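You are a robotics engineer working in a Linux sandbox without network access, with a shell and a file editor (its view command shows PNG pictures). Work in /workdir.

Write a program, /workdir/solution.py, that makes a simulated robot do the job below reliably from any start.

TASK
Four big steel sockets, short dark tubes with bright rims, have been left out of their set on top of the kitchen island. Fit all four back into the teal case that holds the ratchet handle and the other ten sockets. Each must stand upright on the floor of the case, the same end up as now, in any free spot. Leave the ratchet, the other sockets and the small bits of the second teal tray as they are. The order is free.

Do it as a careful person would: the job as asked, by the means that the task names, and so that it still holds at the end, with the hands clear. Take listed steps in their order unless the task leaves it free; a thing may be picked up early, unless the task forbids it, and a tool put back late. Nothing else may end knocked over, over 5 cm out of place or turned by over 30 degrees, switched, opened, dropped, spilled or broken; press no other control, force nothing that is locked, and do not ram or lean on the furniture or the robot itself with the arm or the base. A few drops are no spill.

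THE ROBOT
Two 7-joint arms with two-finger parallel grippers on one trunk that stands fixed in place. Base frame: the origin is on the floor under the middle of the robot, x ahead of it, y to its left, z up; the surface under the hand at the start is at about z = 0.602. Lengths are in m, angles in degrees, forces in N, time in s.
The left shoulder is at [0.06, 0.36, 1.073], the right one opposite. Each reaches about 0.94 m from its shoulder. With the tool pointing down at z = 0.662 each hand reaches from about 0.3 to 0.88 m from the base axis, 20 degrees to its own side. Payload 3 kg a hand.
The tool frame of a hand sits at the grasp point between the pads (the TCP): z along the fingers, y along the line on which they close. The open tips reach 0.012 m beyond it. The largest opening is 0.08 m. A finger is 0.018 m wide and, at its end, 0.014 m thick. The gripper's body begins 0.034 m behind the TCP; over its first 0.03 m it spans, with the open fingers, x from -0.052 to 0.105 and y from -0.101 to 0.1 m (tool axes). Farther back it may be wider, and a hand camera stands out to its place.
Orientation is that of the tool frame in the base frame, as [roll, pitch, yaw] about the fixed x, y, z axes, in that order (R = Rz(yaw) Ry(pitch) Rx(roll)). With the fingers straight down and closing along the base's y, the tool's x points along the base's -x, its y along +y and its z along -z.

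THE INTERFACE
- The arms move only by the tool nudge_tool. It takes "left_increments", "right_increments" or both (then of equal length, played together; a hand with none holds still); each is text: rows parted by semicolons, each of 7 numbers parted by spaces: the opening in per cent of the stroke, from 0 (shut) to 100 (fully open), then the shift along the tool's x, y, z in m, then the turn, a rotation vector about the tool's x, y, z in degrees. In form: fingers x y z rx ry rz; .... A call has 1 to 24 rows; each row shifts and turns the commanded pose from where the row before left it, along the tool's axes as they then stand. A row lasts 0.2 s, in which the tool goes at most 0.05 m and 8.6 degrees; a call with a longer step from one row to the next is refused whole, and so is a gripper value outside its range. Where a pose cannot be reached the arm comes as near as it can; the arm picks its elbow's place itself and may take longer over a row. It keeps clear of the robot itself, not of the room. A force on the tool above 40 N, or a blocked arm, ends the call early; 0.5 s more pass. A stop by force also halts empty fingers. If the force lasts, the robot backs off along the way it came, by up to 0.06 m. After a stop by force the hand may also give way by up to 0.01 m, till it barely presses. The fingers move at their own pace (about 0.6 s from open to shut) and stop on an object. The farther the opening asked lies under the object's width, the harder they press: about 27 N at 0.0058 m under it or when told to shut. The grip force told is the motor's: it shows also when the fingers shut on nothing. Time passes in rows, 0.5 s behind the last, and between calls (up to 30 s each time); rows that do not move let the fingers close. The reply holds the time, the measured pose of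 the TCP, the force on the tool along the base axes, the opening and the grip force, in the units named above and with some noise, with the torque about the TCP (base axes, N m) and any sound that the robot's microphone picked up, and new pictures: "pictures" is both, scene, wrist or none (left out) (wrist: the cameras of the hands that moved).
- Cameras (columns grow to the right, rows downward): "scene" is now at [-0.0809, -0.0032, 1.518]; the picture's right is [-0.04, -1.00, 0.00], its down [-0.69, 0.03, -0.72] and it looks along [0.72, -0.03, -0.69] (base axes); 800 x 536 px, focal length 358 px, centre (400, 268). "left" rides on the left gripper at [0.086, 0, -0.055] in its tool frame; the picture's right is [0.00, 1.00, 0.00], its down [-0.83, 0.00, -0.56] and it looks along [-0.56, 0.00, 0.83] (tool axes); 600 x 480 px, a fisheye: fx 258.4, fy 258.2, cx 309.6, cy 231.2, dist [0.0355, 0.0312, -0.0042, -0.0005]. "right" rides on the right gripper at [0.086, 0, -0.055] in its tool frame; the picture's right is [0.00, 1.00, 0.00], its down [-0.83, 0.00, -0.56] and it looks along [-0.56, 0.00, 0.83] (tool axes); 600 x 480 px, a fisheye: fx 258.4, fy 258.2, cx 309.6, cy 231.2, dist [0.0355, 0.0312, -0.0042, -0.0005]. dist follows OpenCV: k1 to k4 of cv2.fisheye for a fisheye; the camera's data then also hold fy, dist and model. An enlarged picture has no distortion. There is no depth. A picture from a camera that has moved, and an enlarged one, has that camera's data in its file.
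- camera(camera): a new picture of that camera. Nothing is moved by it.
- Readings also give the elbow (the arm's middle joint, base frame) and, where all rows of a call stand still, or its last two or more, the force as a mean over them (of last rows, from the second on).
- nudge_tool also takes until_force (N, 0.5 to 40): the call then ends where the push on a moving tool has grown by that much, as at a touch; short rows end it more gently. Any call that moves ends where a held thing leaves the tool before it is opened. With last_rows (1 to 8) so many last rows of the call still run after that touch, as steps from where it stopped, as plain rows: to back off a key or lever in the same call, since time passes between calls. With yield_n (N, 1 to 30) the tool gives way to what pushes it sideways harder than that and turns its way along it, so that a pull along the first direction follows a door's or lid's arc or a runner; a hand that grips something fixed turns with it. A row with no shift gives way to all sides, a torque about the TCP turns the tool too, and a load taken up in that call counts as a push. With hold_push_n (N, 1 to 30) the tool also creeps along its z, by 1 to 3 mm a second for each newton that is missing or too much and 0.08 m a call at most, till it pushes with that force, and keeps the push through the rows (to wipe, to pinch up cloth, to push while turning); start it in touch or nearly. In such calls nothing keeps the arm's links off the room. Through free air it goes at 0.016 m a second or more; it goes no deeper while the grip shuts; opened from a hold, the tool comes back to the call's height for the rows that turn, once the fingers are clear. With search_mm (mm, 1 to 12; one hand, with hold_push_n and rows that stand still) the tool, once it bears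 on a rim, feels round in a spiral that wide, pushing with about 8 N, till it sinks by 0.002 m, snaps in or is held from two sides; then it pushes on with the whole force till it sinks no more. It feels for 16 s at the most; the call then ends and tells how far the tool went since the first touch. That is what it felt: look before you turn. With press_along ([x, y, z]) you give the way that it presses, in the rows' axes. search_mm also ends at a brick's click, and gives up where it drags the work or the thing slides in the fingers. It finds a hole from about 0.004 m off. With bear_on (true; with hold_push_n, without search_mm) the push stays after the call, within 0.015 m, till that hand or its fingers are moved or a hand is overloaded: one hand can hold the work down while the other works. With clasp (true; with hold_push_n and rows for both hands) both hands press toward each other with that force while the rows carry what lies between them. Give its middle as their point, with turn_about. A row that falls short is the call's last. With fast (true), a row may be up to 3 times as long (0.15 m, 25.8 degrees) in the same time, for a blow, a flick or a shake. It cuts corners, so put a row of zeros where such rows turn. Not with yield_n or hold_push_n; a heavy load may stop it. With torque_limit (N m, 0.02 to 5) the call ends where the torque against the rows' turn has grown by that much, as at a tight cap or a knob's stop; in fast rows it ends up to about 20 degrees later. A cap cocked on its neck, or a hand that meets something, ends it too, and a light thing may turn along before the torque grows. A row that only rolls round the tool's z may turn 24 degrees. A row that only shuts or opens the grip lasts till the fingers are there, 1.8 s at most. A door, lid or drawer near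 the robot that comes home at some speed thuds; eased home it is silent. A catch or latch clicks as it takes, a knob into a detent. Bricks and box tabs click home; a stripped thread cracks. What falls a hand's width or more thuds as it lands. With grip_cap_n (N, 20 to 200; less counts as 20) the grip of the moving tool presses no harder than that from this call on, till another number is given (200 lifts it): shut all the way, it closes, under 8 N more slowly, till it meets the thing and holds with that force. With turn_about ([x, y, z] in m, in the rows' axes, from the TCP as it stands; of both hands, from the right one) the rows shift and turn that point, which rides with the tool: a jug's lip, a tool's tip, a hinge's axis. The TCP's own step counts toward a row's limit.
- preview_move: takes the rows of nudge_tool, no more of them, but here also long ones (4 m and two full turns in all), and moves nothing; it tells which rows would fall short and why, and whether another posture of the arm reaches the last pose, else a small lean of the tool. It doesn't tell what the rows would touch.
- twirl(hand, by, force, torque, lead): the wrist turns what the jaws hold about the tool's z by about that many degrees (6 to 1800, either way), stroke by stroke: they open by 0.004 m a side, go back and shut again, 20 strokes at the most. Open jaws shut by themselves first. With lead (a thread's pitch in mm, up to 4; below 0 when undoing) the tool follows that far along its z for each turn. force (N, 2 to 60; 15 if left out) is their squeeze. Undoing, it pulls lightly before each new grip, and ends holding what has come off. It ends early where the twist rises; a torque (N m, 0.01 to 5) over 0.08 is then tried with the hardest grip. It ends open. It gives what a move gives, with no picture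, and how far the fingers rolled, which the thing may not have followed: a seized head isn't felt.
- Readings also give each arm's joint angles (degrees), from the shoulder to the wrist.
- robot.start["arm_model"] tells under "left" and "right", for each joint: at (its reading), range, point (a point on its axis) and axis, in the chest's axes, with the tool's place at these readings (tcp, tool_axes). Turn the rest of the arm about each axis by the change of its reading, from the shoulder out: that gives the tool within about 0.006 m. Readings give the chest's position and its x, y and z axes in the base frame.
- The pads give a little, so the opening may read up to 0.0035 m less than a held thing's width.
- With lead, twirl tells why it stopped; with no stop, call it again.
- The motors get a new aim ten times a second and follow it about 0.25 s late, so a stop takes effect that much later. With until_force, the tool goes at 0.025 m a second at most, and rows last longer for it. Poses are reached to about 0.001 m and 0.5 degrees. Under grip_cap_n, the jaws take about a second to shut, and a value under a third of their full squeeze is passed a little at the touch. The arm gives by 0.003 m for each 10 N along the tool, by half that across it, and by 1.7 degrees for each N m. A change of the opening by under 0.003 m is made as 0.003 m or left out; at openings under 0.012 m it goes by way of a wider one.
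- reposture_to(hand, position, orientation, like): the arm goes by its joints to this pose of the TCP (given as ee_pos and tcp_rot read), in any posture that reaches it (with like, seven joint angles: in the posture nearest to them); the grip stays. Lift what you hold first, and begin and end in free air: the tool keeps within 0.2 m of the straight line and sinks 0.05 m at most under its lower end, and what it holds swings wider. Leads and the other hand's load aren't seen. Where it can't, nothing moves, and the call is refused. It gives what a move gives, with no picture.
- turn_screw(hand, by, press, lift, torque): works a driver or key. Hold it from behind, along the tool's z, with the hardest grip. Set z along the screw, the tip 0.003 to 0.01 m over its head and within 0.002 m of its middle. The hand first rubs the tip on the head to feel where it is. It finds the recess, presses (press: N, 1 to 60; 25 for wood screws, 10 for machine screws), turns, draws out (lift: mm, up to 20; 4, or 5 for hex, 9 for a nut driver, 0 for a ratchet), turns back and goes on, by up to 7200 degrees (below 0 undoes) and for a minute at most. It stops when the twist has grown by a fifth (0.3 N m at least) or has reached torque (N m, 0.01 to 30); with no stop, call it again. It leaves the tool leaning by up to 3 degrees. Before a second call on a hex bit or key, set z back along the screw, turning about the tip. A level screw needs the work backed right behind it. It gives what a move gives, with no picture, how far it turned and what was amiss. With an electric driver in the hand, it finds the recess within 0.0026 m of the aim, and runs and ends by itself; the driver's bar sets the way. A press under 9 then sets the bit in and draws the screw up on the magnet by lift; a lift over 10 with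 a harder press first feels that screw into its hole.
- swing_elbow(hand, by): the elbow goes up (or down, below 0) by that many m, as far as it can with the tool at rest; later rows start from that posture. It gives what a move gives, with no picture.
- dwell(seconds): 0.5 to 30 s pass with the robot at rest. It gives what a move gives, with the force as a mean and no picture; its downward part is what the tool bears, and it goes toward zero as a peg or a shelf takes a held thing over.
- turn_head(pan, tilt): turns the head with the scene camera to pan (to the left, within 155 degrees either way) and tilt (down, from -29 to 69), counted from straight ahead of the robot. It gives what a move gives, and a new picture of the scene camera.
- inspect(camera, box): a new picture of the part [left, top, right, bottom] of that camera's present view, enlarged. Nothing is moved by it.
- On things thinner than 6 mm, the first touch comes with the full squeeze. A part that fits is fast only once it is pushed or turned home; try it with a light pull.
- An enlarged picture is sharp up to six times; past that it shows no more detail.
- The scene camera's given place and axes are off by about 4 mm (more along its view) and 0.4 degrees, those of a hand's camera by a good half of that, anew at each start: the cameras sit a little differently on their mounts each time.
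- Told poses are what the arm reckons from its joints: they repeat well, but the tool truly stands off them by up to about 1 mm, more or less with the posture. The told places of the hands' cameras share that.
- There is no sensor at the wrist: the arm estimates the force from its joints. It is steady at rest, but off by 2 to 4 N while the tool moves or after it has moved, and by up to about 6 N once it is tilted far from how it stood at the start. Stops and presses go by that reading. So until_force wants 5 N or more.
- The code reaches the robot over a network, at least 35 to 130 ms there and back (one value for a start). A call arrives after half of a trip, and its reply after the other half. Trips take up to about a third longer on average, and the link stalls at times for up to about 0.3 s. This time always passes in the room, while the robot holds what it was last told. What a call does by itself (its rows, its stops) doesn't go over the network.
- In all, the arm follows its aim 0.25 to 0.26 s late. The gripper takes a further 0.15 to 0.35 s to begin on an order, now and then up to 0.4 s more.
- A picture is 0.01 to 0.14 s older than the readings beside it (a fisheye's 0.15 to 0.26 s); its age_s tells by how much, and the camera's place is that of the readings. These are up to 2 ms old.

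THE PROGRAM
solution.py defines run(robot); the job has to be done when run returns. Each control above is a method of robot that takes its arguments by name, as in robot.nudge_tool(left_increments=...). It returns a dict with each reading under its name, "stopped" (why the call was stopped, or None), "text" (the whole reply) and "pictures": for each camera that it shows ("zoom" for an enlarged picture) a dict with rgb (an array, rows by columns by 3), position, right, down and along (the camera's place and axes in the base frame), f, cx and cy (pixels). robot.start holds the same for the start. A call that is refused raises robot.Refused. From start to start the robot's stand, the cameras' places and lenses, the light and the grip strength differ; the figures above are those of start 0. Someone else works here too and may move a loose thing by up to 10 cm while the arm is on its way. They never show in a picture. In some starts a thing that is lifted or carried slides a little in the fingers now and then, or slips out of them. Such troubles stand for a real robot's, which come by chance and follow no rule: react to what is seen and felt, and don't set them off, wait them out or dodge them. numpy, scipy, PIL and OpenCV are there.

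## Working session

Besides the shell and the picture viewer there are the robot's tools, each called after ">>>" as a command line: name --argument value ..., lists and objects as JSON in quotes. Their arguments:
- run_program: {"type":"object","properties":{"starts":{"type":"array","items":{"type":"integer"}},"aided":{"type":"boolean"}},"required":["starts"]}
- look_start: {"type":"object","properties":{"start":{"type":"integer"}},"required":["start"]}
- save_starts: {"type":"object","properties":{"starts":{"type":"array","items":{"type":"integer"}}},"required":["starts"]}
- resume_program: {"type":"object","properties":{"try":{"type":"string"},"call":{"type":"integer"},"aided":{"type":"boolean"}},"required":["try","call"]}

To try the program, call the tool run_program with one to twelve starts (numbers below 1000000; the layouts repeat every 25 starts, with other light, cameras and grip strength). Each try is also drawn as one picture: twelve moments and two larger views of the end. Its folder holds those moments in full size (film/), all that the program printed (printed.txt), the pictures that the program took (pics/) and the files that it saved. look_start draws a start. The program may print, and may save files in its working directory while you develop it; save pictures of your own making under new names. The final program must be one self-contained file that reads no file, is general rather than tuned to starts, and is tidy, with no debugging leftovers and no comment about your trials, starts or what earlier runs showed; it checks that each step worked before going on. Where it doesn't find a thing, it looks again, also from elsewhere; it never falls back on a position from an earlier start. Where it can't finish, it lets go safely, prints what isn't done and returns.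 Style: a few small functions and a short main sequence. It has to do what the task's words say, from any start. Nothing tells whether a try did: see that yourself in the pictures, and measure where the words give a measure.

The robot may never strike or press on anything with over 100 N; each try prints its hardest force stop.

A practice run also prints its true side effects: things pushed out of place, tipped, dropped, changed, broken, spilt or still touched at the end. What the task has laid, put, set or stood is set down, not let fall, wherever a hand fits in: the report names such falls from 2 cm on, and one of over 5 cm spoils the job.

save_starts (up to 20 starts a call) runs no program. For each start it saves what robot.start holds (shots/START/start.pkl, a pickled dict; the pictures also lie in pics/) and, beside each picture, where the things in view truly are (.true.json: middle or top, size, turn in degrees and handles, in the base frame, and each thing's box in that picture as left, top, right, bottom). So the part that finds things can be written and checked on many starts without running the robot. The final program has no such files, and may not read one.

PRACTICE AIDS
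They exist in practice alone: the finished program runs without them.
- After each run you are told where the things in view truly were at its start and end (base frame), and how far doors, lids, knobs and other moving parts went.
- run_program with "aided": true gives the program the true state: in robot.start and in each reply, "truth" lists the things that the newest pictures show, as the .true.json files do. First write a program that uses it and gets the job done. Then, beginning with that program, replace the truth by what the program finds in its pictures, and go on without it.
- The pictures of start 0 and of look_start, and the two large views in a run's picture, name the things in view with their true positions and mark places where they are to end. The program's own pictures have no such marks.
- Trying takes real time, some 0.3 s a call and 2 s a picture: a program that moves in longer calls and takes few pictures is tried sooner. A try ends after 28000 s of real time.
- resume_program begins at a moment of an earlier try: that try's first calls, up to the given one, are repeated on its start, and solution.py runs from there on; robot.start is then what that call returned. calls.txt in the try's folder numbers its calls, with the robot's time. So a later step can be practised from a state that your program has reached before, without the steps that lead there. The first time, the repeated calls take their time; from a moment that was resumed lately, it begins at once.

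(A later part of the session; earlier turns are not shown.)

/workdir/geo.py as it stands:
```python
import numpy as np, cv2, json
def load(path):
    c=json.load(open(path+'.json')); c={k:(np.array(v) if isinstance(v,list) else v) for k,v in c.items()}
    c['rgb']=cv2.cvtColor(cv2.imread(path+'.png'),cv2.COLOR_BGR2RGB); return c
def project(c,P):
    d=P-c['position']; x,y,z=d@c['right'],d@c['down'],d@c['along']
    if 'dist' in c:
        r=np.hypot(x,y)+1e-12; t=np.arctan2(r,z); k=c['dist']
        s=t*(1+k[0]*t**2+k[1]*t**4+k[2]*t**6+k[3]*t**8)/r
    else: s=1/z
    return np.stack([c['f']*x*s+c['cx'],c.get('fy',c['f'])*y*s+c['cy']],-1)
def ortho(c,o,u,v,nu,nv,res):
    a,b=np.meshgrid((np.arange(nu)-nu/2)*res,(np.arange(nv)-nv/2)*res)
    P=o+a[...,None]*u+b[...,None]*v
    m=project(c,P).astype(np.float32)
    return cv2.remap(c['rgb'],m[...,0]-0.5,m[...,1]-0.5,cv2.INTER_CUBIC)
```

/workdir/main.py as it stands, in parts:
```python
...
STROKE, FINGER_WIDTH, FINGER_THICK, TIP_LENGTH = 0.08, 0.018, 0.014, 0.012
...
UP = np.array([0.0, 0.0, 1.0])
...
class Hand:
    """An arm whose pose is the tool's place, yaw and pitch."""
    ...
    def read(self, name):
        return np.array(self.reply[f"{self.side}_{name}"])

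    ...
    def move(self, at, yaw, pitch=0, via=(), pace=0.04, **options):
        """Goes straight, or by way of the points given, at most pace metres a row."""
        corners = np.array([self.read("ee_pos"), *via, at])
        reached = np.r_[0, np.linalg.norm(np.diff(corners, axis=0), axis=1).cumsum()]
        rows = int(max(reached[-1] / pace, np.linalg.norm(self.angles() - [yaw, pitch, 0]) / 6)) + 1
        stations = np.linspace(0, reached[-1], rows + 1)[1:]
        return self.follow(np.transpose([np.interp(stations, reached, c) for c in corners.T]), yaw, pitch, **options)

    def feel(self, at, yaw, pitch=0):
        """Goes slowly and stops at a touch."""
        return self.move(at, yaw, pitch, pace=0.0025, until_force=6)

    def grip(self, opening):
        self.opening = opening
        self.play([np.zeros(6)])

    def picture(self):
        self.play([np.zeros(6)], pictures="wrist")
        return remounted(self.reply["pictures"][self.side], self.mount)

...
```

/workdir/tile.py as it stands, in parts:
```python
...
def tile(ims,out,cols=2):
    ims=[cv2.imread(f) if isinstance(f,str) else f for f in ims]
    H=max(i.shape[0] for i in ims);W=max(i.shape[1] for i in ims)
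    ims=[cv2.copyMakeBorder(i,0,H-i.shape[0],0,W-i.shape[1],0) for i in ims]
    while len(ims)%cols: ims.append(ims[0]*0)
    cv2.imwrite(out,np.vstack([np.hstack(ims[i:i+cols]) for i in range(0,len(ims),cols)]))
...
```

>>> run_program --starts '[1,2,4,5,6,7,8,9]' --aided true

```text
start 1: the program ran to its end; ended at 596 s after 325 calls; force stops 0; side effects: socket set was pushed out of place; picture: runs/014_start1/film.png
truly, at the start (base frame, m): nineteen mm socket middle [0.3, 0.15, 0.935], turned 90.0 degrees; inside of the socket set case top [0.35, -0.047, 0.922], turned 102.0 degrees; eighteen mm socket middle [0.36, 0.15, 0.935], turned 90.0 degrees; seventeen mm socket middle [0.42, 0.22, 0.935], turned 90.0 degrees; sixteen mm socket middle [0.35, 0.2, 0.935], turned 90.0 degrees; white packing foam block middle [0.37, 0.428, 0.942]; ratchet handle middle [0.396, -0.032, 0.931], turned 102.0 degrees; white trim strip middle [0.605, -0.134, 0.922], turned 90.0 degrees; star driver bit middle [0.471, 0.235, 0.926], turned 174.0 degrees; star driver bit middle [0.48, 0.171, 0.926], turned -134.0 degrees; nine mm socket middle [0.35, -0.048, 0.935], turned 102.0 degrees; ten mm socket middle [0.343, -0.016, 0.935], turned 102.0 degrees; eight mm socket middle [0.357, -0.08, 0.935], turned 102.0 degrees; countersink middle [0.368, 0.236, 0.93], turned 156.0 degrees; cross driver bit middle [0.422, 0.15, 0.926], turned 172.0 degrees; eleven mm socket middle [0.336, 0.016, 0.935], turned 102.0 degrees
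truly, at the end (base frame, m): nineteen mm socket middle [0.312, -0.11, 0.935], turned 32.0 degrees; inside of the socket set case top [0.365, -0.105, 0.922], turned 117.0 degrees; eighteen mm socket middle [0.36, 0.15, 0.935], turned 90.0 degrees; seventeen mm socket middle [0.42, 0.22, 0.935], turned 90.0 degrees; sixteen mm socket middle [0.288, 0.016, 0.93], turned 27.0 degrees; twelve mm socket middle [0.321, -0.018, 0.935], turned 117.0 degrees; eleven mm socket middle [0.336, -0.047, 0.935], turned 117.0 degrees; ten mm socket middle [0.35, -0.076, 0.935], turned 117.0 degrees; nine mm socket middle [0.365, -0.106, 0.935], turned 117.0 degrees; socket set case middle [0.365, -0.105, 0.928], turned 117.0 degrees; ratchet handle middle [0.405, -0.079, 0.931], turned 117.0 degrees; countersink middle [0.325, 0.178, 0.93], turned -173.0 degrees; eight mm socket middle [0.38, -0.135, 0.935], turned 117.0 degrees; fifteen mm socket middle [0.337, -0.157, 0.935], turned 117.0 degrees; cross driver bit middle [0.422, 0.15, 0.926], turned 172.0 degrees; star driver bit middle [0.401, 0.183, 0.926], turned 159.0 degrees

start 2: the program ran to its end; ended at 361 s after 185 calls; force stops 0; side effects: none; picture: runs/014_start2/film.png
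truly, at the start (base frame, m): nineteen mm socket middle [0.3, 0.1, 0.935], turned 90.0 degrees; inside of the socket set case top [0.35, -0.097, 0.922], turned 102.0 degrees; eighteen mm socket middle [0.36, 0.1, 0.935], turned 90.0 degrees; seventeen mm socket middle [0.42, 0.17, 0.935], turned 90.0 degrees; sixteen mm socket middle [0.35, 0.15, 0.935], turned 90.0 degrees; white packing foam block middle [0.37, 0.378, 0.942]; star driver bit middle [0.471, 0.184, 0.926], turned 174.0 degrees; star driver bit middle [0.48, 0.121, 0.926], turned -134.0 degrees; countersink middle [0.368, 0.186, 0.93], turned 156.0 degrees; star driver bit middle [0.401, 0.133, 0.926], turned 159.0 degrees; bit tray middle [0.395, 0.138, 0.927], turned 174.0 degrees; white trim strip middle [0.605, -0.185, 0.922], turned 90.0 degrees; ratchet handle middle [0.396, -0.082, 0.931], turned 102.0 degrees; cross driver bit middle [0.422, 0.1, 0.926], turned 172.0 degrees; countersink middle [0.312, 0.186, 0.93], turned 134.0 degrees; nine mm socket middle [0.35, -0.098, 0.935], turned 102.0 degrees
truly, at the end (base frame, m): nineteen mm socket middle [0.298, -0.089, 0.935], turned 17.0 degrees; inside of the socket set case top [0.35, -0.097, 0.922], turned 102.0 degrees; eighteen mm socket middle [0.36, 0.1, 0.935], turned 90.0 degrees; seventeen mm socket middle [0.42, 0.17, 0.935], turned 90.0 degrees; sixteen mm socket middle [0.287, -0.036, 0.935], turned 27.0 degrees; eleven mm socket middle [0.336, -0.034, 0.935], turned 102.0 degrees; twelve mm socket middle [0.33, -0.001, 0.935], turned 102.0 degrees; ten mm socket middle [0.343, -0.066, 0.935], turned 102.0 degrees; nine mm socket middle [0.35, -0.098, 0.935], turned 102.0 degrees; socket set case middle [0.35, -0.097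, 0.928], turned 102.0 degrees; fifteen mm socket middle [0.309, -0.141, 0.935], turned 102.0 degrees; eight mm socket middle [0.357, -0.131, 0.935], turned 102.0 degrees; ratchet handle middle [0.396, -0.082, 0.931], turned 102.0 degrees; fourteen mm socket middle [0.316, -0.173, 0.935], turned 102.0 degrees; seven mm socket middle [0.364, -0.163, 0.935], turned 102.0 degrees; countersink middle [0.325, 0.128, 0.93], turned -173.0 degrees

start 4: the program ran to its end; ended at 348 s after 185 calls; force stops 0; side effects: none; picture: runs/014_start4/film.png
truly, at the start (base frame, m): nineteen mm socket middle [0.3, 0.15, 0.935], turned 90.0 degrees; inside of the socket set case top [0.35, -0.047, 0.922], turned 102.0 degrees; eighteen mm socket middle [0.36, 0.15, 0.935], turned 90.0 degrees; seventeen mm socket middle [0.42, 0.22, 0.935], turned 90.0 degrees; sixteen mm socket middle [0.35, 0.2, 0.935], turned 90.0 degrees; white packing foam block middle [0.37, 0.428, 0.942]; star driver bit middle [0.471, 0.235, 0.926], turned 174.0 degrees; cup hinge middle [0.386, 0.638, 0.926], turned 86.0 degrees; countersink middle [0.368, 0.236, 0.93], turned 156.0 degrees; white trim strip middle [0.605, -0.134, 0.922], turned 90.0 degrees; star driver bit middle [0.48, 0.171, 0.926], turned -134.0 degrees; ratchet handle middle [0.396, -0.032, 0.931], turned 102.0 degrees; star driver bit middle [0.401, 0.183, 0.926], turned 159.0 degrees; bit tray middle [0.395, 0.188, 0.927], turned 174.0 degrees; cup hinge middle [0.31, 0.628, 0.926], turned 94.0 degrees; countersink middle [0.312, 0.236, 0.93], turned 134.0 degrees
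truly, at the end (base frame, m): nineteen mm socket middle [0.299, -0.041, 0.935], turned 18.0 degrees; inside of the socket set case top [0.35, -0.047, 0.922], turned 102.0 degrees; eighteen mm socket middle [0.36, 0.15, 0.935], turned 90.0 degrees; seventeen mm socket middle [0.42, 0.22, 0.935], turned 90.0 degrees; sixteen mm socket middle [0.288, 0.013, 0.935], turned 27.0 degrees; eleven mm socket middle [0.336, 0.016, 0.935], turned 102.0 degrees; twelve mm socket middle [0.33, 0.049, 0.935], turned 102.0 degrees; ten mm socket middle [0.343, -0.016, 0.935], turned 102.0 degrees; nine mm socket middle [0.35, -0.048, 0.935], turned 102.0 degrees; socket set case middle [0.35, -0.047, 0.928], turned 102.0 degrees; fifteen mm socket middle [0.309, -0.091, 0.935], turned 102.0 degrees; eight mm socket middle [0.357, -0.08, 0.935], turned 102.0 degrees; ratchet handle middle [0.396, -0.032, 0.931], turned 102.0 degrees; fourteen mm socket middle [0.316, -0.123, 0.935], turned 102.0 degrees; seven mm socket middle [0.364, -0.113, 0.935], turned 102.0 degrees; countersink middle [0.325, 0.178, 0.93], turned -173.0 degrees

start 5: the program ran to its end; ended at 65 s after 30 calls; force stops 0; side effects: none; picture: runs/014_start5/film.png
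truly, at the start (base frame, m): nineteen mm socket middle [0.3, 0.1, 0.935], turned 90.0 degrees; inside of the socket set case top [0.35, -0.097, 0.922], turned 102.0 degrees; eighteen mm socket middle [0.36, 0.1, 0.935], turned 90.0 degrees; seventeen mm socket middle [0.42, 0.17, 0.935], turned 90.0 degrees; sixteen mm socket middle [0.35, 0.15, 0.935], turned 90.0 degrees; white trim strip middle [0.605, -0.184, 0.922], turned 90.0 degrees; ratchet handle middle [0.396, -0.082, 0.931], turned 102.0 degrees; white packing foam block middle [0.37, 0.378, 0.942]; eight mm socket middle [0.357, -0.13, 0.935], turned 102.0 degrees; nine mm socket middle [0.35, -0.098, 0.935], turned 102.0 degrees; seven mm socket middle [0.364, -0.163, 0.935], turned 102.0 degrees; ten mm socket middle [0.343, -0.066, 0.935], turned 102.0 degrees; six mm socket middle [0.371, -0.195, 0.935], turned 102.0 degrees; socket set case middle [0.35, -0.097, 0.928], turned 102.0 degrees; eleven mm socket middle [0.336, -0.034, 0.935], turned 102.0 degrees; star driver bit middle [0.48, 0.121, 0.926], turned -134.0 degrees
truly, at the end (base frame, m): nineteen mm socket middle [0.304, -0.102, 0.935], turned 18.0 degrees; inside of the socket set case top [0.354, -0.109, 0.922], turned 102.0 degrees; eighteen mm socket middle [0.325, 0.035, 0.935], turned 152.0 degrees; seventeen mm socket middle [0.394, 0.145, 0.935], turned 108.0 degrees; sixteen mm socket middle [0.287, -0.037, 0.935], turned 18.0 degrees; twelve mm socket middle [0.333, -0.013, 0.935], turned 102.0 degrees; eleven mm socket middle [0.34, -0.046, 0.935], turned 102.0 degrees; ten mm socket middle [0.348, -0.078, 0.935], turned 102.0 degrees; nine mm socket middle [0.355, -0.11, 0.935], turned 102.0 degrees; socket set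 case middle [0.354, -0.109, 0.928], turned 102.0 degrees; countersink middle [0.317, 0.075, 0.93], turned -155.0 degrees; ratchet handle middle [0.4, -0.094, 0.931], turned 102.0 degrees; fifteen mm socket middle [0.314, -0.153, 0.935], turned 102.0 degrees; eight mm socket middle [0.362, -0.142, 0.935], turned 102.0 degrees; fourteen mm socket middle [0.321, -0.185, 0.935], turned 102.0 degrees; seven mm socket middle [0.369, -0.174, 0.935], turned 102.0 degrees

start 6: the program ran to its end; ended at 353 s after 185 calls; force stops 0; side effects: none; picture: runs/014_start6/film.png
truly, at the start (base frame, m): nineteen mm socket middle [0.35, 0.1, 0.935], turned 90.0 degrees; inside of the socket set case top [0.4, -0.097, 0.922], turned 102.0 degrees; eighteen mm socket middle [0.41, 0.1, 0.935], turned 90.0 degrees; seventeen mm socket middle [0.47, 0.17, 0.935], turned 90.0 degrees; sixteen mm socket middle [0.4, 0.15, 0.935], turned 90.0 degrees; white packing foam block middle [0.42, 0.378, 0.942]; ratchet handle middle [0.446, -0.082, 0.931], turned 102.0 degrees; white trim strip middle [0.655, -0.184, 0.922], turned 90.0 degrees; eight mm socket middle [0.407, -0.13, 0.935], turned 102.0 degrees; nine mm socket middle [0.4, -0.098, 0.935], turned 102.0 degrees; seven mm socket middle [0.414, -0.163, 0.935], turned 102.0 degrees; countersink middle [0.418, 0.186, 0.93], turned 156.0 degrees; ten mm socket middle [0.393, -0.066, 0.935], turned 102.0 degrees; six mm socket middle [0.421, -0.195, 0.935], turned 102.0 degrees; socket set case middle [0.4, -0.097, 0.928], turned 102.0 degrees; eleven mm socket middle [0.386, -0.034, 0.935], turned 102.0 degrees
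truly, at the end (base frame, m): nineteen mm socket middle [0.349, -0.089, 0.935], turned 17.0 degrees; inside of the socket set case top [0.4, -0.097, 0.922], turned 102.0 degrees; eighteen mm socket middle [0.41, 0.1, 0.935], turned 90.0 degrees; seventeen mm socket middle [0.47, 0.17, 0.935], turned 90.0 degrees; sixteen mm socket middle [0.338, -0.037, 0.935], turned 27.0 degrees; eleven mm socket middle [0.387, -0.034, 0.935], turned 102.0 degrees; twelve mm socket middle [0.38, -0.001, 0.935], turned 102.0 degrees; ten mm socket middle [0.393, -0.066, 0.935], turned 102.0 degrees; nine mm socket middle [0.4, -0.098, 0.935], turned 102.0 degrees; socket set case middle [0.4, -0.097, 0.928], turned 102.0 degrees; fifteen mm socket middle [0.359, -0.141, 0.935], turned 102.0 degrees; eight mm socket middle [0.407, -0.13, 0.935], turned 102.0 degrees; ratchet handle middle [0.446, -0.082, 0.931], turned 102.0 degrees; fourteen mm socket middle [0.366, -0.173, 0.935], turned 102.0 degrees; seven mm socket middle [0.414, -0.163, 0.935], turned 102.0 degrees; countersink middle [0.375, 0.128, 0.93], turned -173.0 degrees

start 7: the program ran to its end; ended at 929 s after 497 calls; force stops 0; side effects: none; picture: runs/014_start7/film.png
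truly, at the start (base frame, m): nineteen mm socket middle [0.3, 0.15, 0.935], turned 90.0 degrees; inside of the socket set case top [0.35, -0.047, 0.922], turned 102.0 degrees; eighteen mm socket middle [0.36, 0.15, 0.935], turned 90.0 degrees; seventeen mm socket middle [0.42, 0.22, 0.935], turned 90.0 degrees; sixteen mm socket middle [0.35, 0.2, 0.935], turned 90.0 degrees; white packing foam block middle [0.37, 0.428, 0.942]; white trim strip middle [0.605, -0.135, 0.922], turned 90.0 degrees; ratchet handle middle [0.396, -0.032, 0.931], turned 102.0 degrees; star driver bit middle [0.471, 0.234, 0.926], turned 174.0 degrees; eight mm socket middle [0.357, -0.081, 0.935], turned 102.0 degrees; seven mm socket middle [0.364, -0.113, 0.935], turned 102.0 degrees; nine mm socket middle [0.35, -0.048, 0.935], turned 102.0 degrees; countersink middle [0.368, 0.236, 0.93], turned 156.0 degrees; six mm socket middle [0.371, -0.145, 0.935], turned 102.0 degrees; ten mm socket middle [0.343, -0.016, 0.935], turned 102.0 degrees; socket set case middle [0.35, -0.047, 0.928], turned 102.0 degrees
truly, at the end (base frame, m): nineteen mm socket middle [0.298, -0.041, 0.935], turned 18.0 degrees; inside of the socket set case top [0.35, -0.047, 0.922], turned 102.0 degrees; eighteen mm socket middle [0.36, 0.15, 0.935], turned 90.0 degrees; seventeen mm socket middle [0.42, 0.22, 0.935], turned 90.0 degrees; sixteen mm socket middle [0.287, 0.013, 0.935], turned 27.0 degrees; eleven mm socket middle [0.337, 0.016, 0.935], turned 102.0 degrees; twelve mm socket middle [0.33, 0.049, 0.935], turned 102.0 degrees; ten mm socket middle [0.343, -0.016, 0.935], turned 102.0 degrees; nine mm socket middle [0.35, -0.048, 0.935], turned 102.0 degrees; socket set case middle [0.35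, -0.047, 0.928], turned 102.0 degrees; fifteen mm socket middle [0.309, -0.091, 0.935], turned 102.0 degrees; eight mm socket middle [0.357, -0.081, 0.935], turned 102.0 degrees; ratchet handle middle [0.396, -0.032, 0.931], turned 102.0 degrees; fourteen mm socket middle [0.316, -0.123, 0.935], turned 102.0 degrees; seven mm socket middle [0.364, -0.113, 0.935], turned 102.0 degrees; countersink middle [0.325, 0.178, 0.93], turned -173.0 degrees

start 8: the program ran to its end; ended at 351 s after 185 calls; force stops 0; side effects: none; picture: runs/014_start8/film.png
truly, at the start (base frame, m): nineteen mm socket middle [0.3, 0.1, 0.935], turned 90.0 degrees; inside of the socket set case top [0.35, -0.097, 0.922], turned 102.0 degrees; eighteen mm socket middle [0.36, 0.1, 0.935], turned 90.0 degrees; seventeen mm socket middle [0.42, 0.17, 0.935], turned 90.0 degrees; sixteen mm socket middle [0.35, 0.15, 0.935], turned 90.0 degrees; ratchet handle middle [0.396, -0.082, 0.931], turned 102.0 degrees; ten mm socket middle [0.343, -0.066, 0.935], turned 102.0 degrees; eleven mm socket middle [0.336, -0.034, 0.935], turned 102.0 degrees; nine mm socket middle [0.35, -0.098, 0.935], turned 102.0 degrees; twelve mm socket middle [0.33, -0.001, 0.935], turned 102.0 degrees; eight mm socket middle [0.357, -0.131, 0.935], turned 102.0 degrees; cross driver bit middle [0.422, 0.1, 0.926], turned 172.0 degrees; socket set case middle [0.35, -0.097, 0.928], turned 102.0 degrees; star driver bit middle [0.48, 0.121, 0.926], turned -134.0 degrees; seven mm socket middle [0.364, -0.163, 0.935], turned 102.0 degrees; six mm socket middle [0.371, -0.195, 0.935], turned 102.0 degrees
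truly, at the end (base frame, m): nineteen mm socket middle [0.3, -0.09, 0.935], turned 18.0 degrees; inside of the socket set case top [0.35, -0.097, 0.922], turned 102.0 degrees; eighteen mm socket middle [0.36, 0.1, 0.935], turned 90.0 degrees; seventeen mm socket middle [0.42, 0.17, 0.935], turned 90.0 degrees; sixteen mm socket middle [0.289, -0.037, 0.935], turned 27.0 degrees; eleven mm socket middle [0.336, -0.034, 0.935], turned 102.0 degrees; twelve mm socket middle [0.33, -0.001, 0.935], turned 102.0 degrees; ten mm socket middle [0.343, -0.066, 0.935], turned 102.0 degrees; nine mm socket middle [0.35, -0.098, 0.935], turned 102.0 degrees; socket set case middle [0.35, -0.097, 0.928], turned 102.0 degrees; fifteen mm socket middle [0.309, -0.141, 0.935], turned 102.0 degrees; eight mm socket middle [0.357, -0.131, 0.935], turned 102.0 degrees; ratchet handle middle [0.396, -0.082, 0.931], turned 102.0 degrees; fourteen mm socket middle [0.316, -0.173, 0.935], turned 102.0 degrees; seven mm socket middle [0.364, -0.163, 0.935], turned 102.0 degrees; countersink middle [0.325, 0.128, 0.93], turned -173.0 degrees

start 9: the program ran to its end; ended at 871 s after 474 calls; force stops 0; side effects: none; picture: runs/014_start9/film.png
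truly, at the start (base frame, m): nineteen mm socket middle [0.35, 0.1, 0.935], turned 90.0 degrees; inside of the socket set case top [0.4, -0.097, 0.922], turned 102.0 degrees; eighteen mm socket middle [0.41, 0.1, 0.935], turned 90.0 degrees; seventeen mm socket middle [0.47, 0.17, 0.935], turned 90.0 degrees; sixteen mm socket middle [0.4, 0.15, 0.935], turned 90.0 degrees; white trim strip middle [0.655, -0.184, 0.922], turned 90.0 degrees; white packing foam block middle [0.42, 0.378, 0.942]; star driver bit middle [0.521, 0.185, 0.926], turned 174.0 degrees; countersink middle [0.418, 0.186, 0.93], turned 156.0 degrees; star driver bit middle [0.451, 0.133, 0.926], turned 159.0 degrees; bit tray middle [0.445, 0.138, 0.927], turned 174.0 degrees; star driver bit middle [0.53, 0.121, 0.926], turned -134.0 degrees; countersink middle [0.362, 0.186, 0.93], turned 134.0 degrees; cross driver bit middle [0.472, 0.1, 0.926], turned 172.0 degrees; countersink middle [0.375, 0.128, 0.93], turned -173.0 degrees; ratchet handle middle [0.446, -0.082, 0.931], turned 102.0 degrees
truly, at the end (base frame, m): nineteen mm socket middle [0.343, 0.127, 0.935], turned 110.0 degrees; inside of the socket set case top [0.4, -0.097, 0.922], turned 102.0 degrees; eighteen mm socket middle [0.411, 0.099, 0.935], turned 90.0 degrees; seventeen mm socket middle [0.47, 0.17, 0.935], turned 90.0 degrees; sixteen mm socket middle [0.355, 0.103, 0.935], turned 27.0 degrees; countersink middle [0.38, 0.129, 0.93], turned -175.0 degrees; countersink middle [0.362, 0.186, 0.93], turned 134.0 degrees; countersink middle [0.418, 0.186, 0.93], turned 156.0 degrees; bit tray middle [0.445, 0.138, 0.927], turned 174.0 degrees; star driver bit middle [0.452, 0.133, 0.926], turned 159.0 degrees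; twelve mm socket middle [0.38, -0.001, 0.935], turned 102.0 degrees; cross driver bit middle [0.472, 0.1, 0.926], turned 172.0 degrees; eleven mm socket middle [0.387, -0.034, 0.935], turned 102.0 degrees; star driver bit middle [0.53, 0.121, 0.926], turned -134.0 degrees; star driver bit middle [0.522, 0.185, 0.926], turned 174.0 degrees; ten mm socket middle [0.393, -0.066, 0.935], turned 102.0 degrees
```

```bash
cd /workdir; for d in runs/014_start*; do echo == $d $(grep -c clean $d/events.txt); grep -vn clean $d/events.txt | sed 's/(left hand): the//;s/array//'; done
```

```text
== runs/014_start1 19
3:A sixt out ok slide 4.9 t 17.8 hand [355. 102.] tray -30 case 74 -> (([355., 101., 935.]), 0)  
6:B sixt in ok slide 5.5 t 17.6 hand [337. -37.] tray 110 case -25 -> (([339., -36., 935.]), 0)  
11:A sixt out go DROP w0.0  1  held thing left the tool;  slide None t 4.1 hand [338. -36.] tray 108 case -27 -> (([339., -36., 935.]), 0)  
13:B sixt in turn DROP w0.0  1  held thing left the tool;  slide None t 4.0 hand [354. 103.] tray -30 case 75 -> (([353., 103., 935.]), 0)  
19:A sixt out go DROP w0.0  6  held thing left the tool;  slide None t 5.3 hand [345.  -8.] tray 80 case -31 -> (([342., -23., 935.]), 0)  
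21:B sixt in turn DROP w0.0  1  held thing left the tool;  slide None t 4.2 hand [355. 103.] tray -31 case 75 -> (([351., 101., 935.]), 0)  
26:B sixt in ok slide 11.4 t 17.1 hand [337. -36.] tray 109 case -25 -> (([338., -34., 930.]), 0) moved [60.  0.]
== runs/014_start2 14
== runs/014_start4 14
== runs/014_start5 1
2:A sixt in go STOP w23.0  23  force on the tool changed slide 0.3 t 20.9 hand [358.  52.] tray 19 case 24 -> (([337., -37., 935.]), 0) moved [13.  0.]
== runs/014_start6 14
== runs/014_start7 35
14:B sixt in ok slide 1.5 t 17.7 hand [336. -37.] tray 110 case -25 -> (([338., -37., 935.]), 0)  
21:B sixt out go STOP w22.2  7  force on the tool changed  slide -0.2 t 16.0 hand [344. -13.] tray 85 case -36 -> (([355., 102., 935.]), 0)  
33:B sixt out ok slide 1.6 t 17.6 hand [356. 104.] tray -31 case 75 -> (([354., 103., 935.]), 0)  
== runs/014_start8 14
== runs/014_start9 28
1:A nine in lift DROP w0.0  2  held thing left the tool;  slide None t 3.6 hand [350. 101.] tray -27 case 73 -> (([349., 100., 935.]), 0)  
3:A sixt out ok slide 20.2 t 15.7 hand [355. 103.] tray -30 case 74 -> (([354., 102., 935.]), 0)  
12:A sixt out ok slide 20.4 t 16.0 hand [355. 103.] tray -30 case 74 -> (([355., 103., 935.]), 0)  
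15:A sixt in ok slide 1.8 t 17.6 hand [337. -36.] tray 109 case -26 -> (([338., -37., 935.]), 0)  
21:B sixt out ok slide 19.9 t 16.0 hand [354. 104.] tray -31 case 76 -> (([355., 104., 935.]), 0)  
23:A sixt in turn DROP w0.0  1  held thing left the tool;  slide None t 4.0 hand [367. 102.] tray -31 case 71 -> (([368., 100., 935.]), 0)  
26:B sixt in ok slide 7.7 t 17.0 hand [336. -37.] tray 110 case -25 -> (([339., -36., 935.]), 0)  
27:A sixt out ok slide 9.4 t 17.0 hand [355. 103.] tray -30 case 74 -> (([355., 103., 935.]), 0)  
29:B sixt out ok slide 7.3 t 17.2 hand [354. 103.] tray -30 case 75 -> (([355., 102., 935.]), 0)  
36:A sixt in go DROP w0.0  6  held thing left the tool;  slide None t 8.1 hand [358.  75.] tray -2 case 46 -> (([357.,  90., 935.]), 0)  
```

```bash
cd /workdir && ls runs/014_start5/film runs/014_start5/pics | head -40; cat runs/014_start5/calls.txt | tr '\n' ';' | cut -c1-700; cat tile.py
```

```text
runs/014_start5/film:
00_0s.png
01_5s.png
02_6s.png
03_14s.png
04_19s.png
05_25s.png
06_31s.png
07_39s.png
08_45s.png
09_53s.png
10_61s.png
11_65s.png

runs/014_start5/pics:
000_left.json
000_left.png
000_right.json
000_right.png
000_scene.json
000_scene.png
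004_scene.json
004_scene.png
021_left.json
021_left.png
039_left.json
039_left.png
1 4.0 s nudge_tool;2 5.2 s nudge_tool;3 6.2 s turn_head;4 10.1 s nudge_tool;5 10.8 s nudge_tool;6 13.9 s nudge_tool;7 15.1 s nudge_tool;8 16.1 s nudge_tool;9 19.4 s nudge_tool;10 24.8 s nudge_tool;11 28.4 s nudge_tool;12 31.3 s nudge_tool;13 32.8 s nudge_tool;14 34.0 s nudge_tool;15 34.8 s nudge_tool;16 35.6 s nudge_tool;17 38.8 s nudge_tool;18 39.6 s nudge_tool;19 42.6 s nudge_tool;20 43.8 s nudge_tool;21 44.8 s nudge_tool;22 48.0 s nudge_tool;23 53.2 s nudge_tool;24 54.2 s nudge_tool;25 55.8 s nudge_tool;26 60.8 s nudge_tool;27 61.9 s nudge_tool;28 63.1 s nudge_tool;29 63.9 s nudge_tool;30 64.7 s nudge_tool;
import cv2,sys,numpy as np
def tile(ims,out,cols=2):
    ims=[cv2.imread(f) if isinstance(f,str) else f for f in ims]
    H=max(i.shape[0] for i in ims);W=max(i.shape[1] for i in ims)
    ims=[cv2.copyMakeBorder(i,0,H-i.shape[0],0,W-i.shape[1],0) for i in ims]
    while len(ims)%cols: ims.append(ims[0]*0)
    cv2.imwrite(out,np.vstack([np.hstack(ims[i:i+cols]) for i in range(0,len(ims),cols)]))
if __name__=='__main__': tile(sys.argv[3:],sys.argv[1],int(sys.argv[2]))
```

View /workdir/runs/014_start5/film.png

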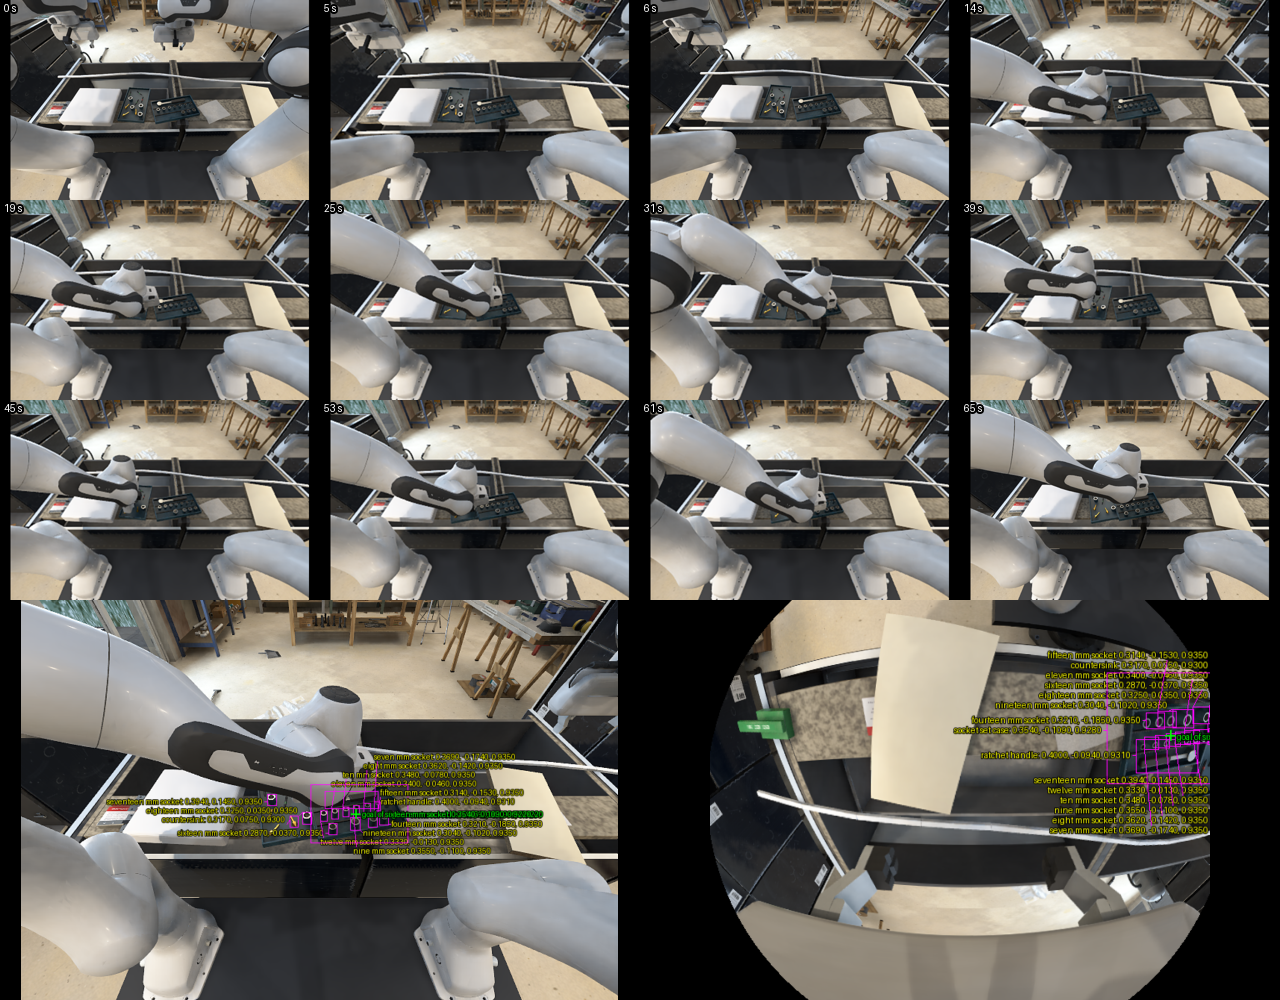

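```bash
cd /workdir && python - <<'EOF'
import geo,numpy as np,cv2
from tile import tile
ims=[]
for f in ('021','039'):
    p=geo.load(f'runs/014_start5/pics/{f}_left')
    im=geo.ortho(p,np.array([.35,.06,.948]),np.array([0,-1.,0]),np.array([-1.,0,0]),600,440,0.0005)[...,::-1].copy()
    for x,y in ((.36,.1),(.35,.15),(.42,.17)): cv2.circle(im,(int(300-(y-.06)/.0005),int(220-(x-.35)/.0005)),24,(0,255,0))
    ims.append(im)
tile(ims,'a.png',2)
EOF
```

```text
(no output)
```

View /workdir/a.png

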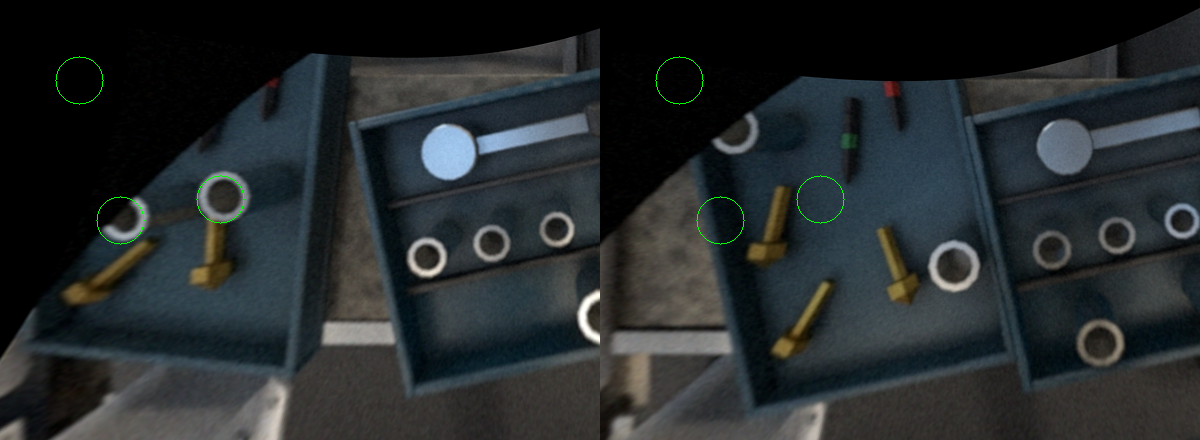

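```bash
cd /workdir && cat > exp4.py <<'EOF'

def run(robot):
    import pickle
    known, data = {}, []
    def note(r):
        t = r["truth"]
        fresh = {x["name"]: x for x in (t["things"] if isinstance(t, dict) else t)}
        known.update(fresh)
        return fresh
    note(robot.start)
    hand, other = Hand(robot, "left"), Hand(robot, "right")
    other.move([0.35, -0.55, 1.22], 0)
    hand.move([0.45, 0.42, 1.22], 0)
    off = np.array(known["inside of the socket set case"]["top"]) - [0.4, -0.097, 0.922]
    for name, depths in ("nineteen mm socket", (0.02, 0.009)), ("eighteen mm socket", (0.014, 0.004)), ("sixteen mm socket", (0.02, 0.006)):
        for depth in depths:
            t = known[name]
            at = np.array(t["centre"]) + 0.013 * UP
            hand.opening = t["size"][0] + 0.007
            hand.move([*at[:2], 1.0], -95)
            hand.move([*at[:2], 0.968], -95)
            z = at[2] - depth + TIP_LENGTH
            hand.move([*at[:2], z], -95, pace=0.01)
            hand.grip(0)
            stops = [([*at[:2], z], -95), ([*at[:2], z + 0.035], -95), ([*at[:2], z + 0.035], -168)]
            if name[0] == "n":
                stops += [(np.array([x, y, z + 0.035]) + off, -168) for x, y in ((0.357, 0.065), (0.352, 0.03), (0.342, -0.03))]
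            for to, yaw in stops:
                hand.move(to, yaw, pace=0.02)
                p = hand.picture()
                if name in note(hand.reply):
                    data.append(dict(pic=p, tcp=hand.read("ee_pos"), rot=hand.read("tcp_rot"), width=hand.read("width"), truth=known[name]))
            if hand.read("width") < 0.01:
                hand.move([*hand.read("ee_pos")[:2], 1.03], -95)
                return pickle.dump(data, open("held.pkl", "wb"))
            hand.move([*at[:2], z + 0.035], -95, pace=0.02)
            hand.move([*at[:2], z + 0.007], -95, pace=0.02)
            hand.feel([*at[:2], z - 0.001], -95)
            hand.grip(t["size"][0] + 0.004)
            hand.move([*at[:2], 1.0], -95)
            hand.picture()
            note(hand.reply)
    pickle.dump(data, open("held.pkl", "wb"))
EOF
cat main.py exp4.py > solution.py && python -c "import solution"
```

```text
(no output)
```

>>> run_program --starts '[10,11,12,13]' --aided true

```text
start 10: the program ran to its end; ended at 144 s after 110 calls; force stops 0; side effects: none; picture: runs/015_start10/film.png
truly, at the start (base frame, m): nineteen mm socket middle [0.3, 0.15, 0.935], turned 90.0 degrees; inside of the socket set case top [0.35, -0.047, 0.922], turned 102.0 degrees; eighteen mm socket middle [0.36, 0.15, 0.935], turned 90.0 degrees; seventeen mm socket middle [0.42, 0.22, 0.935], turned 90.0 degrees; sixteen mm socket middle [0.35, 0.2, 0.935], turned 90.0 degrees; white packing foam block middle [0.37, 0.428, 0.942]; star driver bit middle [0.471, 0.235, 0.926], turned 174.0 degrees; countersink middle [0.368, 0.236, 0.93], turned 156.0 degrees; cup hinge middle [0.386, 0.638, 0.926], turned 86.0 degrees; ratchet handle middle [0.396, -0.032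, 0.931], turned 102.0 degrees; countersink middle [0.312, 0.236, 0.93], turned 134.0 degrees; cup hinge middle [0.31, 0.628, 0.926], turned 94.0 degrees; eight mm socket middle [0.357, -0.08, 0.935], turned 102.0 degrees; seven mm socket middle [0.364, -0.113, 0.935], turned 102.0 degrees; nine mm socket middle [0.35, -0.048, 0.935], turned 102.0 degrees; six mm socket middle [0.371, -0.145, 0.935], turned 102.0 degrees
truly, at the end (base frame, m): nineteen mm socket middle [0.3, 0.15, 0.935], turned 91.0 degrees; inside of the socket set case top [0.35, -0.047, 0.922], turned 102.0 degrees; eighteen mm socket middle [0.361, 0.151, 0.935], turned 90.0 degrees; seventeen mm socket middle [0.42, 0.22, 0.935], turned 90.0 degrees; sixteen mm socket middle [0.351, 0.201, 0.935], turned 91.0 degrees; countersink middle [0.325, 0.178, 0.93], turned -173.0 degrees; countersink middle [0.368, 0.236, 0.93], turned 156.0 degrees; countersink middle [0.312, 0.236, 0.93], turned 134.0 degrees; bit tray middle [0.395, 0.188, 0.927], turned 174.0 degrees; star driver bit middle [0.401, 0.183, 0.926], turned 159.0 degrees; cross driver bit middle [0.422, 0.15, 0.926], turned 172.0 degrees; star driver bit middle [0.471, 0.235, 0.926], turned 174.0 degrees; star driver bit middle [0.48, 0.171, 0.926], turned -134.0 degrees; twelve mm socket middle [0.33, 0.049, 0.935], turned 102.0 degrees; eleven mm socket middle [0.336, 0.016, 0.935], turned 102.0 degrees; ten mm socket middle [0.343, -0.016, 0.935], turned 102.0 degrees

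start 11: the program ran to its end; ended at 139 s after 110 calls; force stops 0; side effects: none; picture: runs/015_start11/film.png
truly, at the start (base frame, m): nineteen mm socket middle [0.45, 0.05, 0.935], turned 90.0 degrees; inside of the socket set case top [0.5, -0.147, 0.922], turned 102.0 degrees; eighteen mm socket middle [0.51, 0.05, 0.935], turned 90.0 degrees; seventeen mm socket middle [0.57, 0.12, 0.935], turned 90.0 degrees; sixteen mm socket middle [0.5, 0.1, 0.935], turned 90.0 degrees; fifteen mm socket middle [0.459, -0.191, 0.935], turned 102.0 degrees; fourteen mm socket middle [0.466, -0.223, 0.935], turned 102.0 degrees; eight mm socket middle [0.507, -0.18, 0.935], turned 102.0 degrees; seven mm socket middle [0.514, -0.213, 0.935], turned 102.0 degrees; thirteen mm socket middle [0.473, -0.255, 0.935], turned 102.0 degrees; nine mm socket middle [0.5, -0.148, 0.935], turned 102.0 degrees; six mm socket middle [0.521, -0.245, 0.935], turned 102.0 degrees; ten mm socket middle [0.493, -0.116, 0.935], turned 102.0 degrees; socket set case middle [0.5, -0.147, 0.928], turned 102.0 degrees; ratchet handle middle [0.546, -0.132, 0.931], turned 102.0 degrees; countersink middle [0.518, 0.136, 0.93], turned 156.0 degrees
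truly, at the end (base frame, m): nineteen mm socket middle [0.449, 0.05, 0.935], turned 91.0 degrees; inside of the socket set case top [0.5, -0.147, 0.922], turned 102.0 degrees; eighteen mm socket middle [0.51, 0.049, 0.935], turned 91.0 degrees; seventeen mm socket middle [0.57, 0.12, 0.935], turned 90.0 degrees; sixteen mm socket middle [0.499, 0.1, 0.935], turned 90.0 degrees; countersink middle [0.475, 0.078, 0.93], turned -173.0 degrees; countersink middle [0.518, 0.136, 0.93], turned 156.0 degrees; countersink middle [0.462, 0.136, 0.93], turned 134.0 degrees; bit tray middle [0.545, 0.088, 0.927], turned 174.0 degrees; star driver bit middle [0.551, 0.083, 0.926], turned 159.0 degrees; cross driver bit middle [0.572, 0.05, 0.926], turned 172.0 degrees; star driver bit middle [0.621, 0.135, 0.926], turned 174.0 degrees; star driver bit middle [0.63, 0.071, 0.926], turned -134.0 degrees; twelve mm socket middle [0.48, -0.051, 0.935], turned 102.0 degrees; eleven mm socket middle [0.487, -0.083, 0.935], turned 102.0 degrees; ten mm socket middle [0.493, -0.116, 0.935], turned 102.0 degrees

start 12: the program ran to its end; ended at 147 s after 110 calls; force stops 0; side effects: none; picture: runs/015_start12/film.png
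truly, at the start (base frame, m): nineteen mm socket middle [0.35, 0.1, 0.935], turned 90.0 degrees; inside of the socket set case top [0.4, -0.097, 0.922], turned 102.0 degrees; eighteen mm socket middle [0.41, 0.1, 0.935], turned 90.0 degrees; seventeen mm socket middle [0.47, 0.17, 0.935], turned 90.0 degrees; sixteen mm socket middle [0.4, 0.15, 0.935], turned 90.0 degrees; white trim strip middle [0.655, -0.184, 0.922], turned 90.0 degrees; white packing foam block middle [0.42, 0.378, 0.942]; countersink middle [0.418, 0.186, 0.93], turned 156.0 degrees; ratchet handle middle [0.446, -0.082, 0.931], turned 102.0 degrees; star driver bit middle [0.521, 0.185, 0.926], turned 174.0 degrees; countersink middle [0.362, 0.186, 0.93], turned 134.0 degrees; star driver bit middle [0.451, 0.133, 0.926], turned 159.0 degrees; bit tray middle [0.445, 0.138, 0.927], turned 174.0 degrees; eight mm socket middle [0.407, -0.13, 0.935], turned 102.0 degrees; nine mm socket middle [0.4, -0.098, 0.935], turned 102.0 degrees; seven mm socket middle [0.414, -0.163, 0.935], turned 102.0 degrees
truly, at the end (base frame, m): nineteen mm socket middle [0.35, 0.101, 0.935], turned 95.0 degrees; inside of the socket set case top [0.4, -0.097, 0.922], turned 102.0 degrees; eighteen mm socket middle [0.41, 0.101, 0.935], turned 99.0 degrees; seventeen mm socket middle [0.47, 0.17, 0.935], turned 90.0 degrees; sixteen mm socket middle [0.398, 0.15, 0.935], turned 91.0 degrees; countersink middle [0.375, 0.128, 0.93], turned -173.0 degrees; countersink middle [0.418, 0.186, 0.93], turned 156.0 degrees; countersink middle [0.362, 0.186, 0.93], turned 134.0 degrees; bit tray middle [0.445, 0.138, 0.927], turned 174.0 degrees; star driver bit middle [0.451, 0.133, 0.926], turned 159.0 degrees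; cross driver bit middle [0.472, 0.1, 0.926], turned 172.0 degrees; star driver bit middle [0.521, 0.185, 0.926], turned 174.0 degrees; star driver bit middle [0.53, 0.121, 0.926], turned -134.0 degrees; twelve mm socket middle [0.38, -0.001, 0.935], turned 102.0 degrees; eleven mm socket middle [0.386, -0.034, 0.935], turned 102.0 degrees; ten mm socket middle [0.393, -0.066, 0.935], turned 102.0 degrees

start 13: the program ran to its end; ended at 115 s after 89 calls; force stops 0; side effects: none; picture: runs/015_start13/film.png
truly, at the start (base frame, m): nineteen mm socket middle [0.3, 0.15, 0.935], turned 90.0 degrees; inside of the socket set case top [0.35, -0.047, 0.922], turned 102.0 degrees; eighteen mm socket middle [0.36, 0.15, 0.935], turned 90.0 degrees; seventeen mm socket middle [0.42, 0.22, 0.935], turned 90.0 degrees; sixteen mm socket middle [0.35, 0.2, 0.935], turned 90.0 degrees; white packing foam block middle [0.37, 0.428, 0.942]; white trim strip middle [0.605, -0.135, 0.922], turned 90.0 degrees; star driver bit middle [0.471, 0.234, 0.926], turned 174.0 degrees; countersink middle [0.368, 0.236, 0.93], turned 156.0 degrees; ratchet handle middle [0.396, -0.032, 0.931], turned 102.0 degrees; cup hinge middle [0.386, 0.638, 0.926], turned 86.0 degrees; seven mm socket middle [0.364, -0.113, 0.935], turned 102.0 degrees; six mm socket middle [0.371, -0.145, 0.935], turned 102.0 degrees; eight mm socket middle [0.357, -0.081, 0.935], turned 102.0 degrees; countersink middle [0.312, 0.236, 0.93], turned 134.0 degrees; nine mm socket middle [0.35, -0.048, 0.935], turned 102.0 degrees
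truly, at the end (base frame, m): nineteen mm socket middle [0.3, 0.15, 0.935], turned 91.0 degrees; inside of the socket set case top [0.35, -0.047, 0.922], turned 102.0 degrees; eighteen mm socket middle [0.36, 0.15, 0.935], turned 96.0 degrees; seventeen mm socket middle [0.42, 0.22, 0.935], turned 90.0 degrees; sixteen mm socket middle [0.353, 0.201, 0.935], turned 95.0 degrees; countersink middle [0.325, 0.178, 0.93], turned -173.0 degrees; countersink middle [0.368, 0.236, 0.93], turned 156.0 degrees; countersink middle [0.312, 0.236, 0.93], turned 134.0 degrees; bit tray middle [0.395, 0.188, 0.927], turned 174.0 degrees; star driver bit middle [0.401, 0.183, 0.926], turned 159.0 degrees; cross driver bit middle [0.422, 0.15, 0.926], turned 172.0 degrees; star driver bit middle [0.471, 0.234, 0.926], turned 174.0 degrees; star driver bit middle [0.48, 0.171, 0.926], turned -134.0 degrees; twelve mm socket middle [0.33, 0.049, 0.935], turned 102.0 degrees; eleven mm socket middle [0.336, 0.016, 0.935], turned 102.0 degrees; ten mm socket middle [0.343, -0.016, 0.935], turned 102.0 degrees
```

```bash
cd /workdir && cat > hdata.py <<'EOF'
import pickle,glob,numpy as np
def held():
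    out=[]
    for f in sorted(glob.glob('runs/*/held.pkl')):
        for d in pickle.load(open(f,'rb')):
            if d['width']>0.01: d['id']=f.split('/')[1]; out.append(d)
    return out
EOF
python - <<'EOF'
import hdata,cv2,numpy as np
from tile import tile
H=hdata.held();print(len(H))
ims=[]
for d in H[::max(1,len(H)//20)][:20]:
    im=d['pic']['rgb'][240:420,220:400,::-1]; im=cv2.resize(im,None,fx=1.6,fy=1.6,interpolation=cv2.INTER_CUBIC)
    cv2.putText(im,'%s %.0f'%(d['id'][-2:],(d['truth']['centre'][2]+.013-d['tcp'][2]+.012)*1e3),(3,14),0,.5,(0,255,0));ims.append(im)
tile(ims,'a.png',5)
EOF
```

```text
91
```

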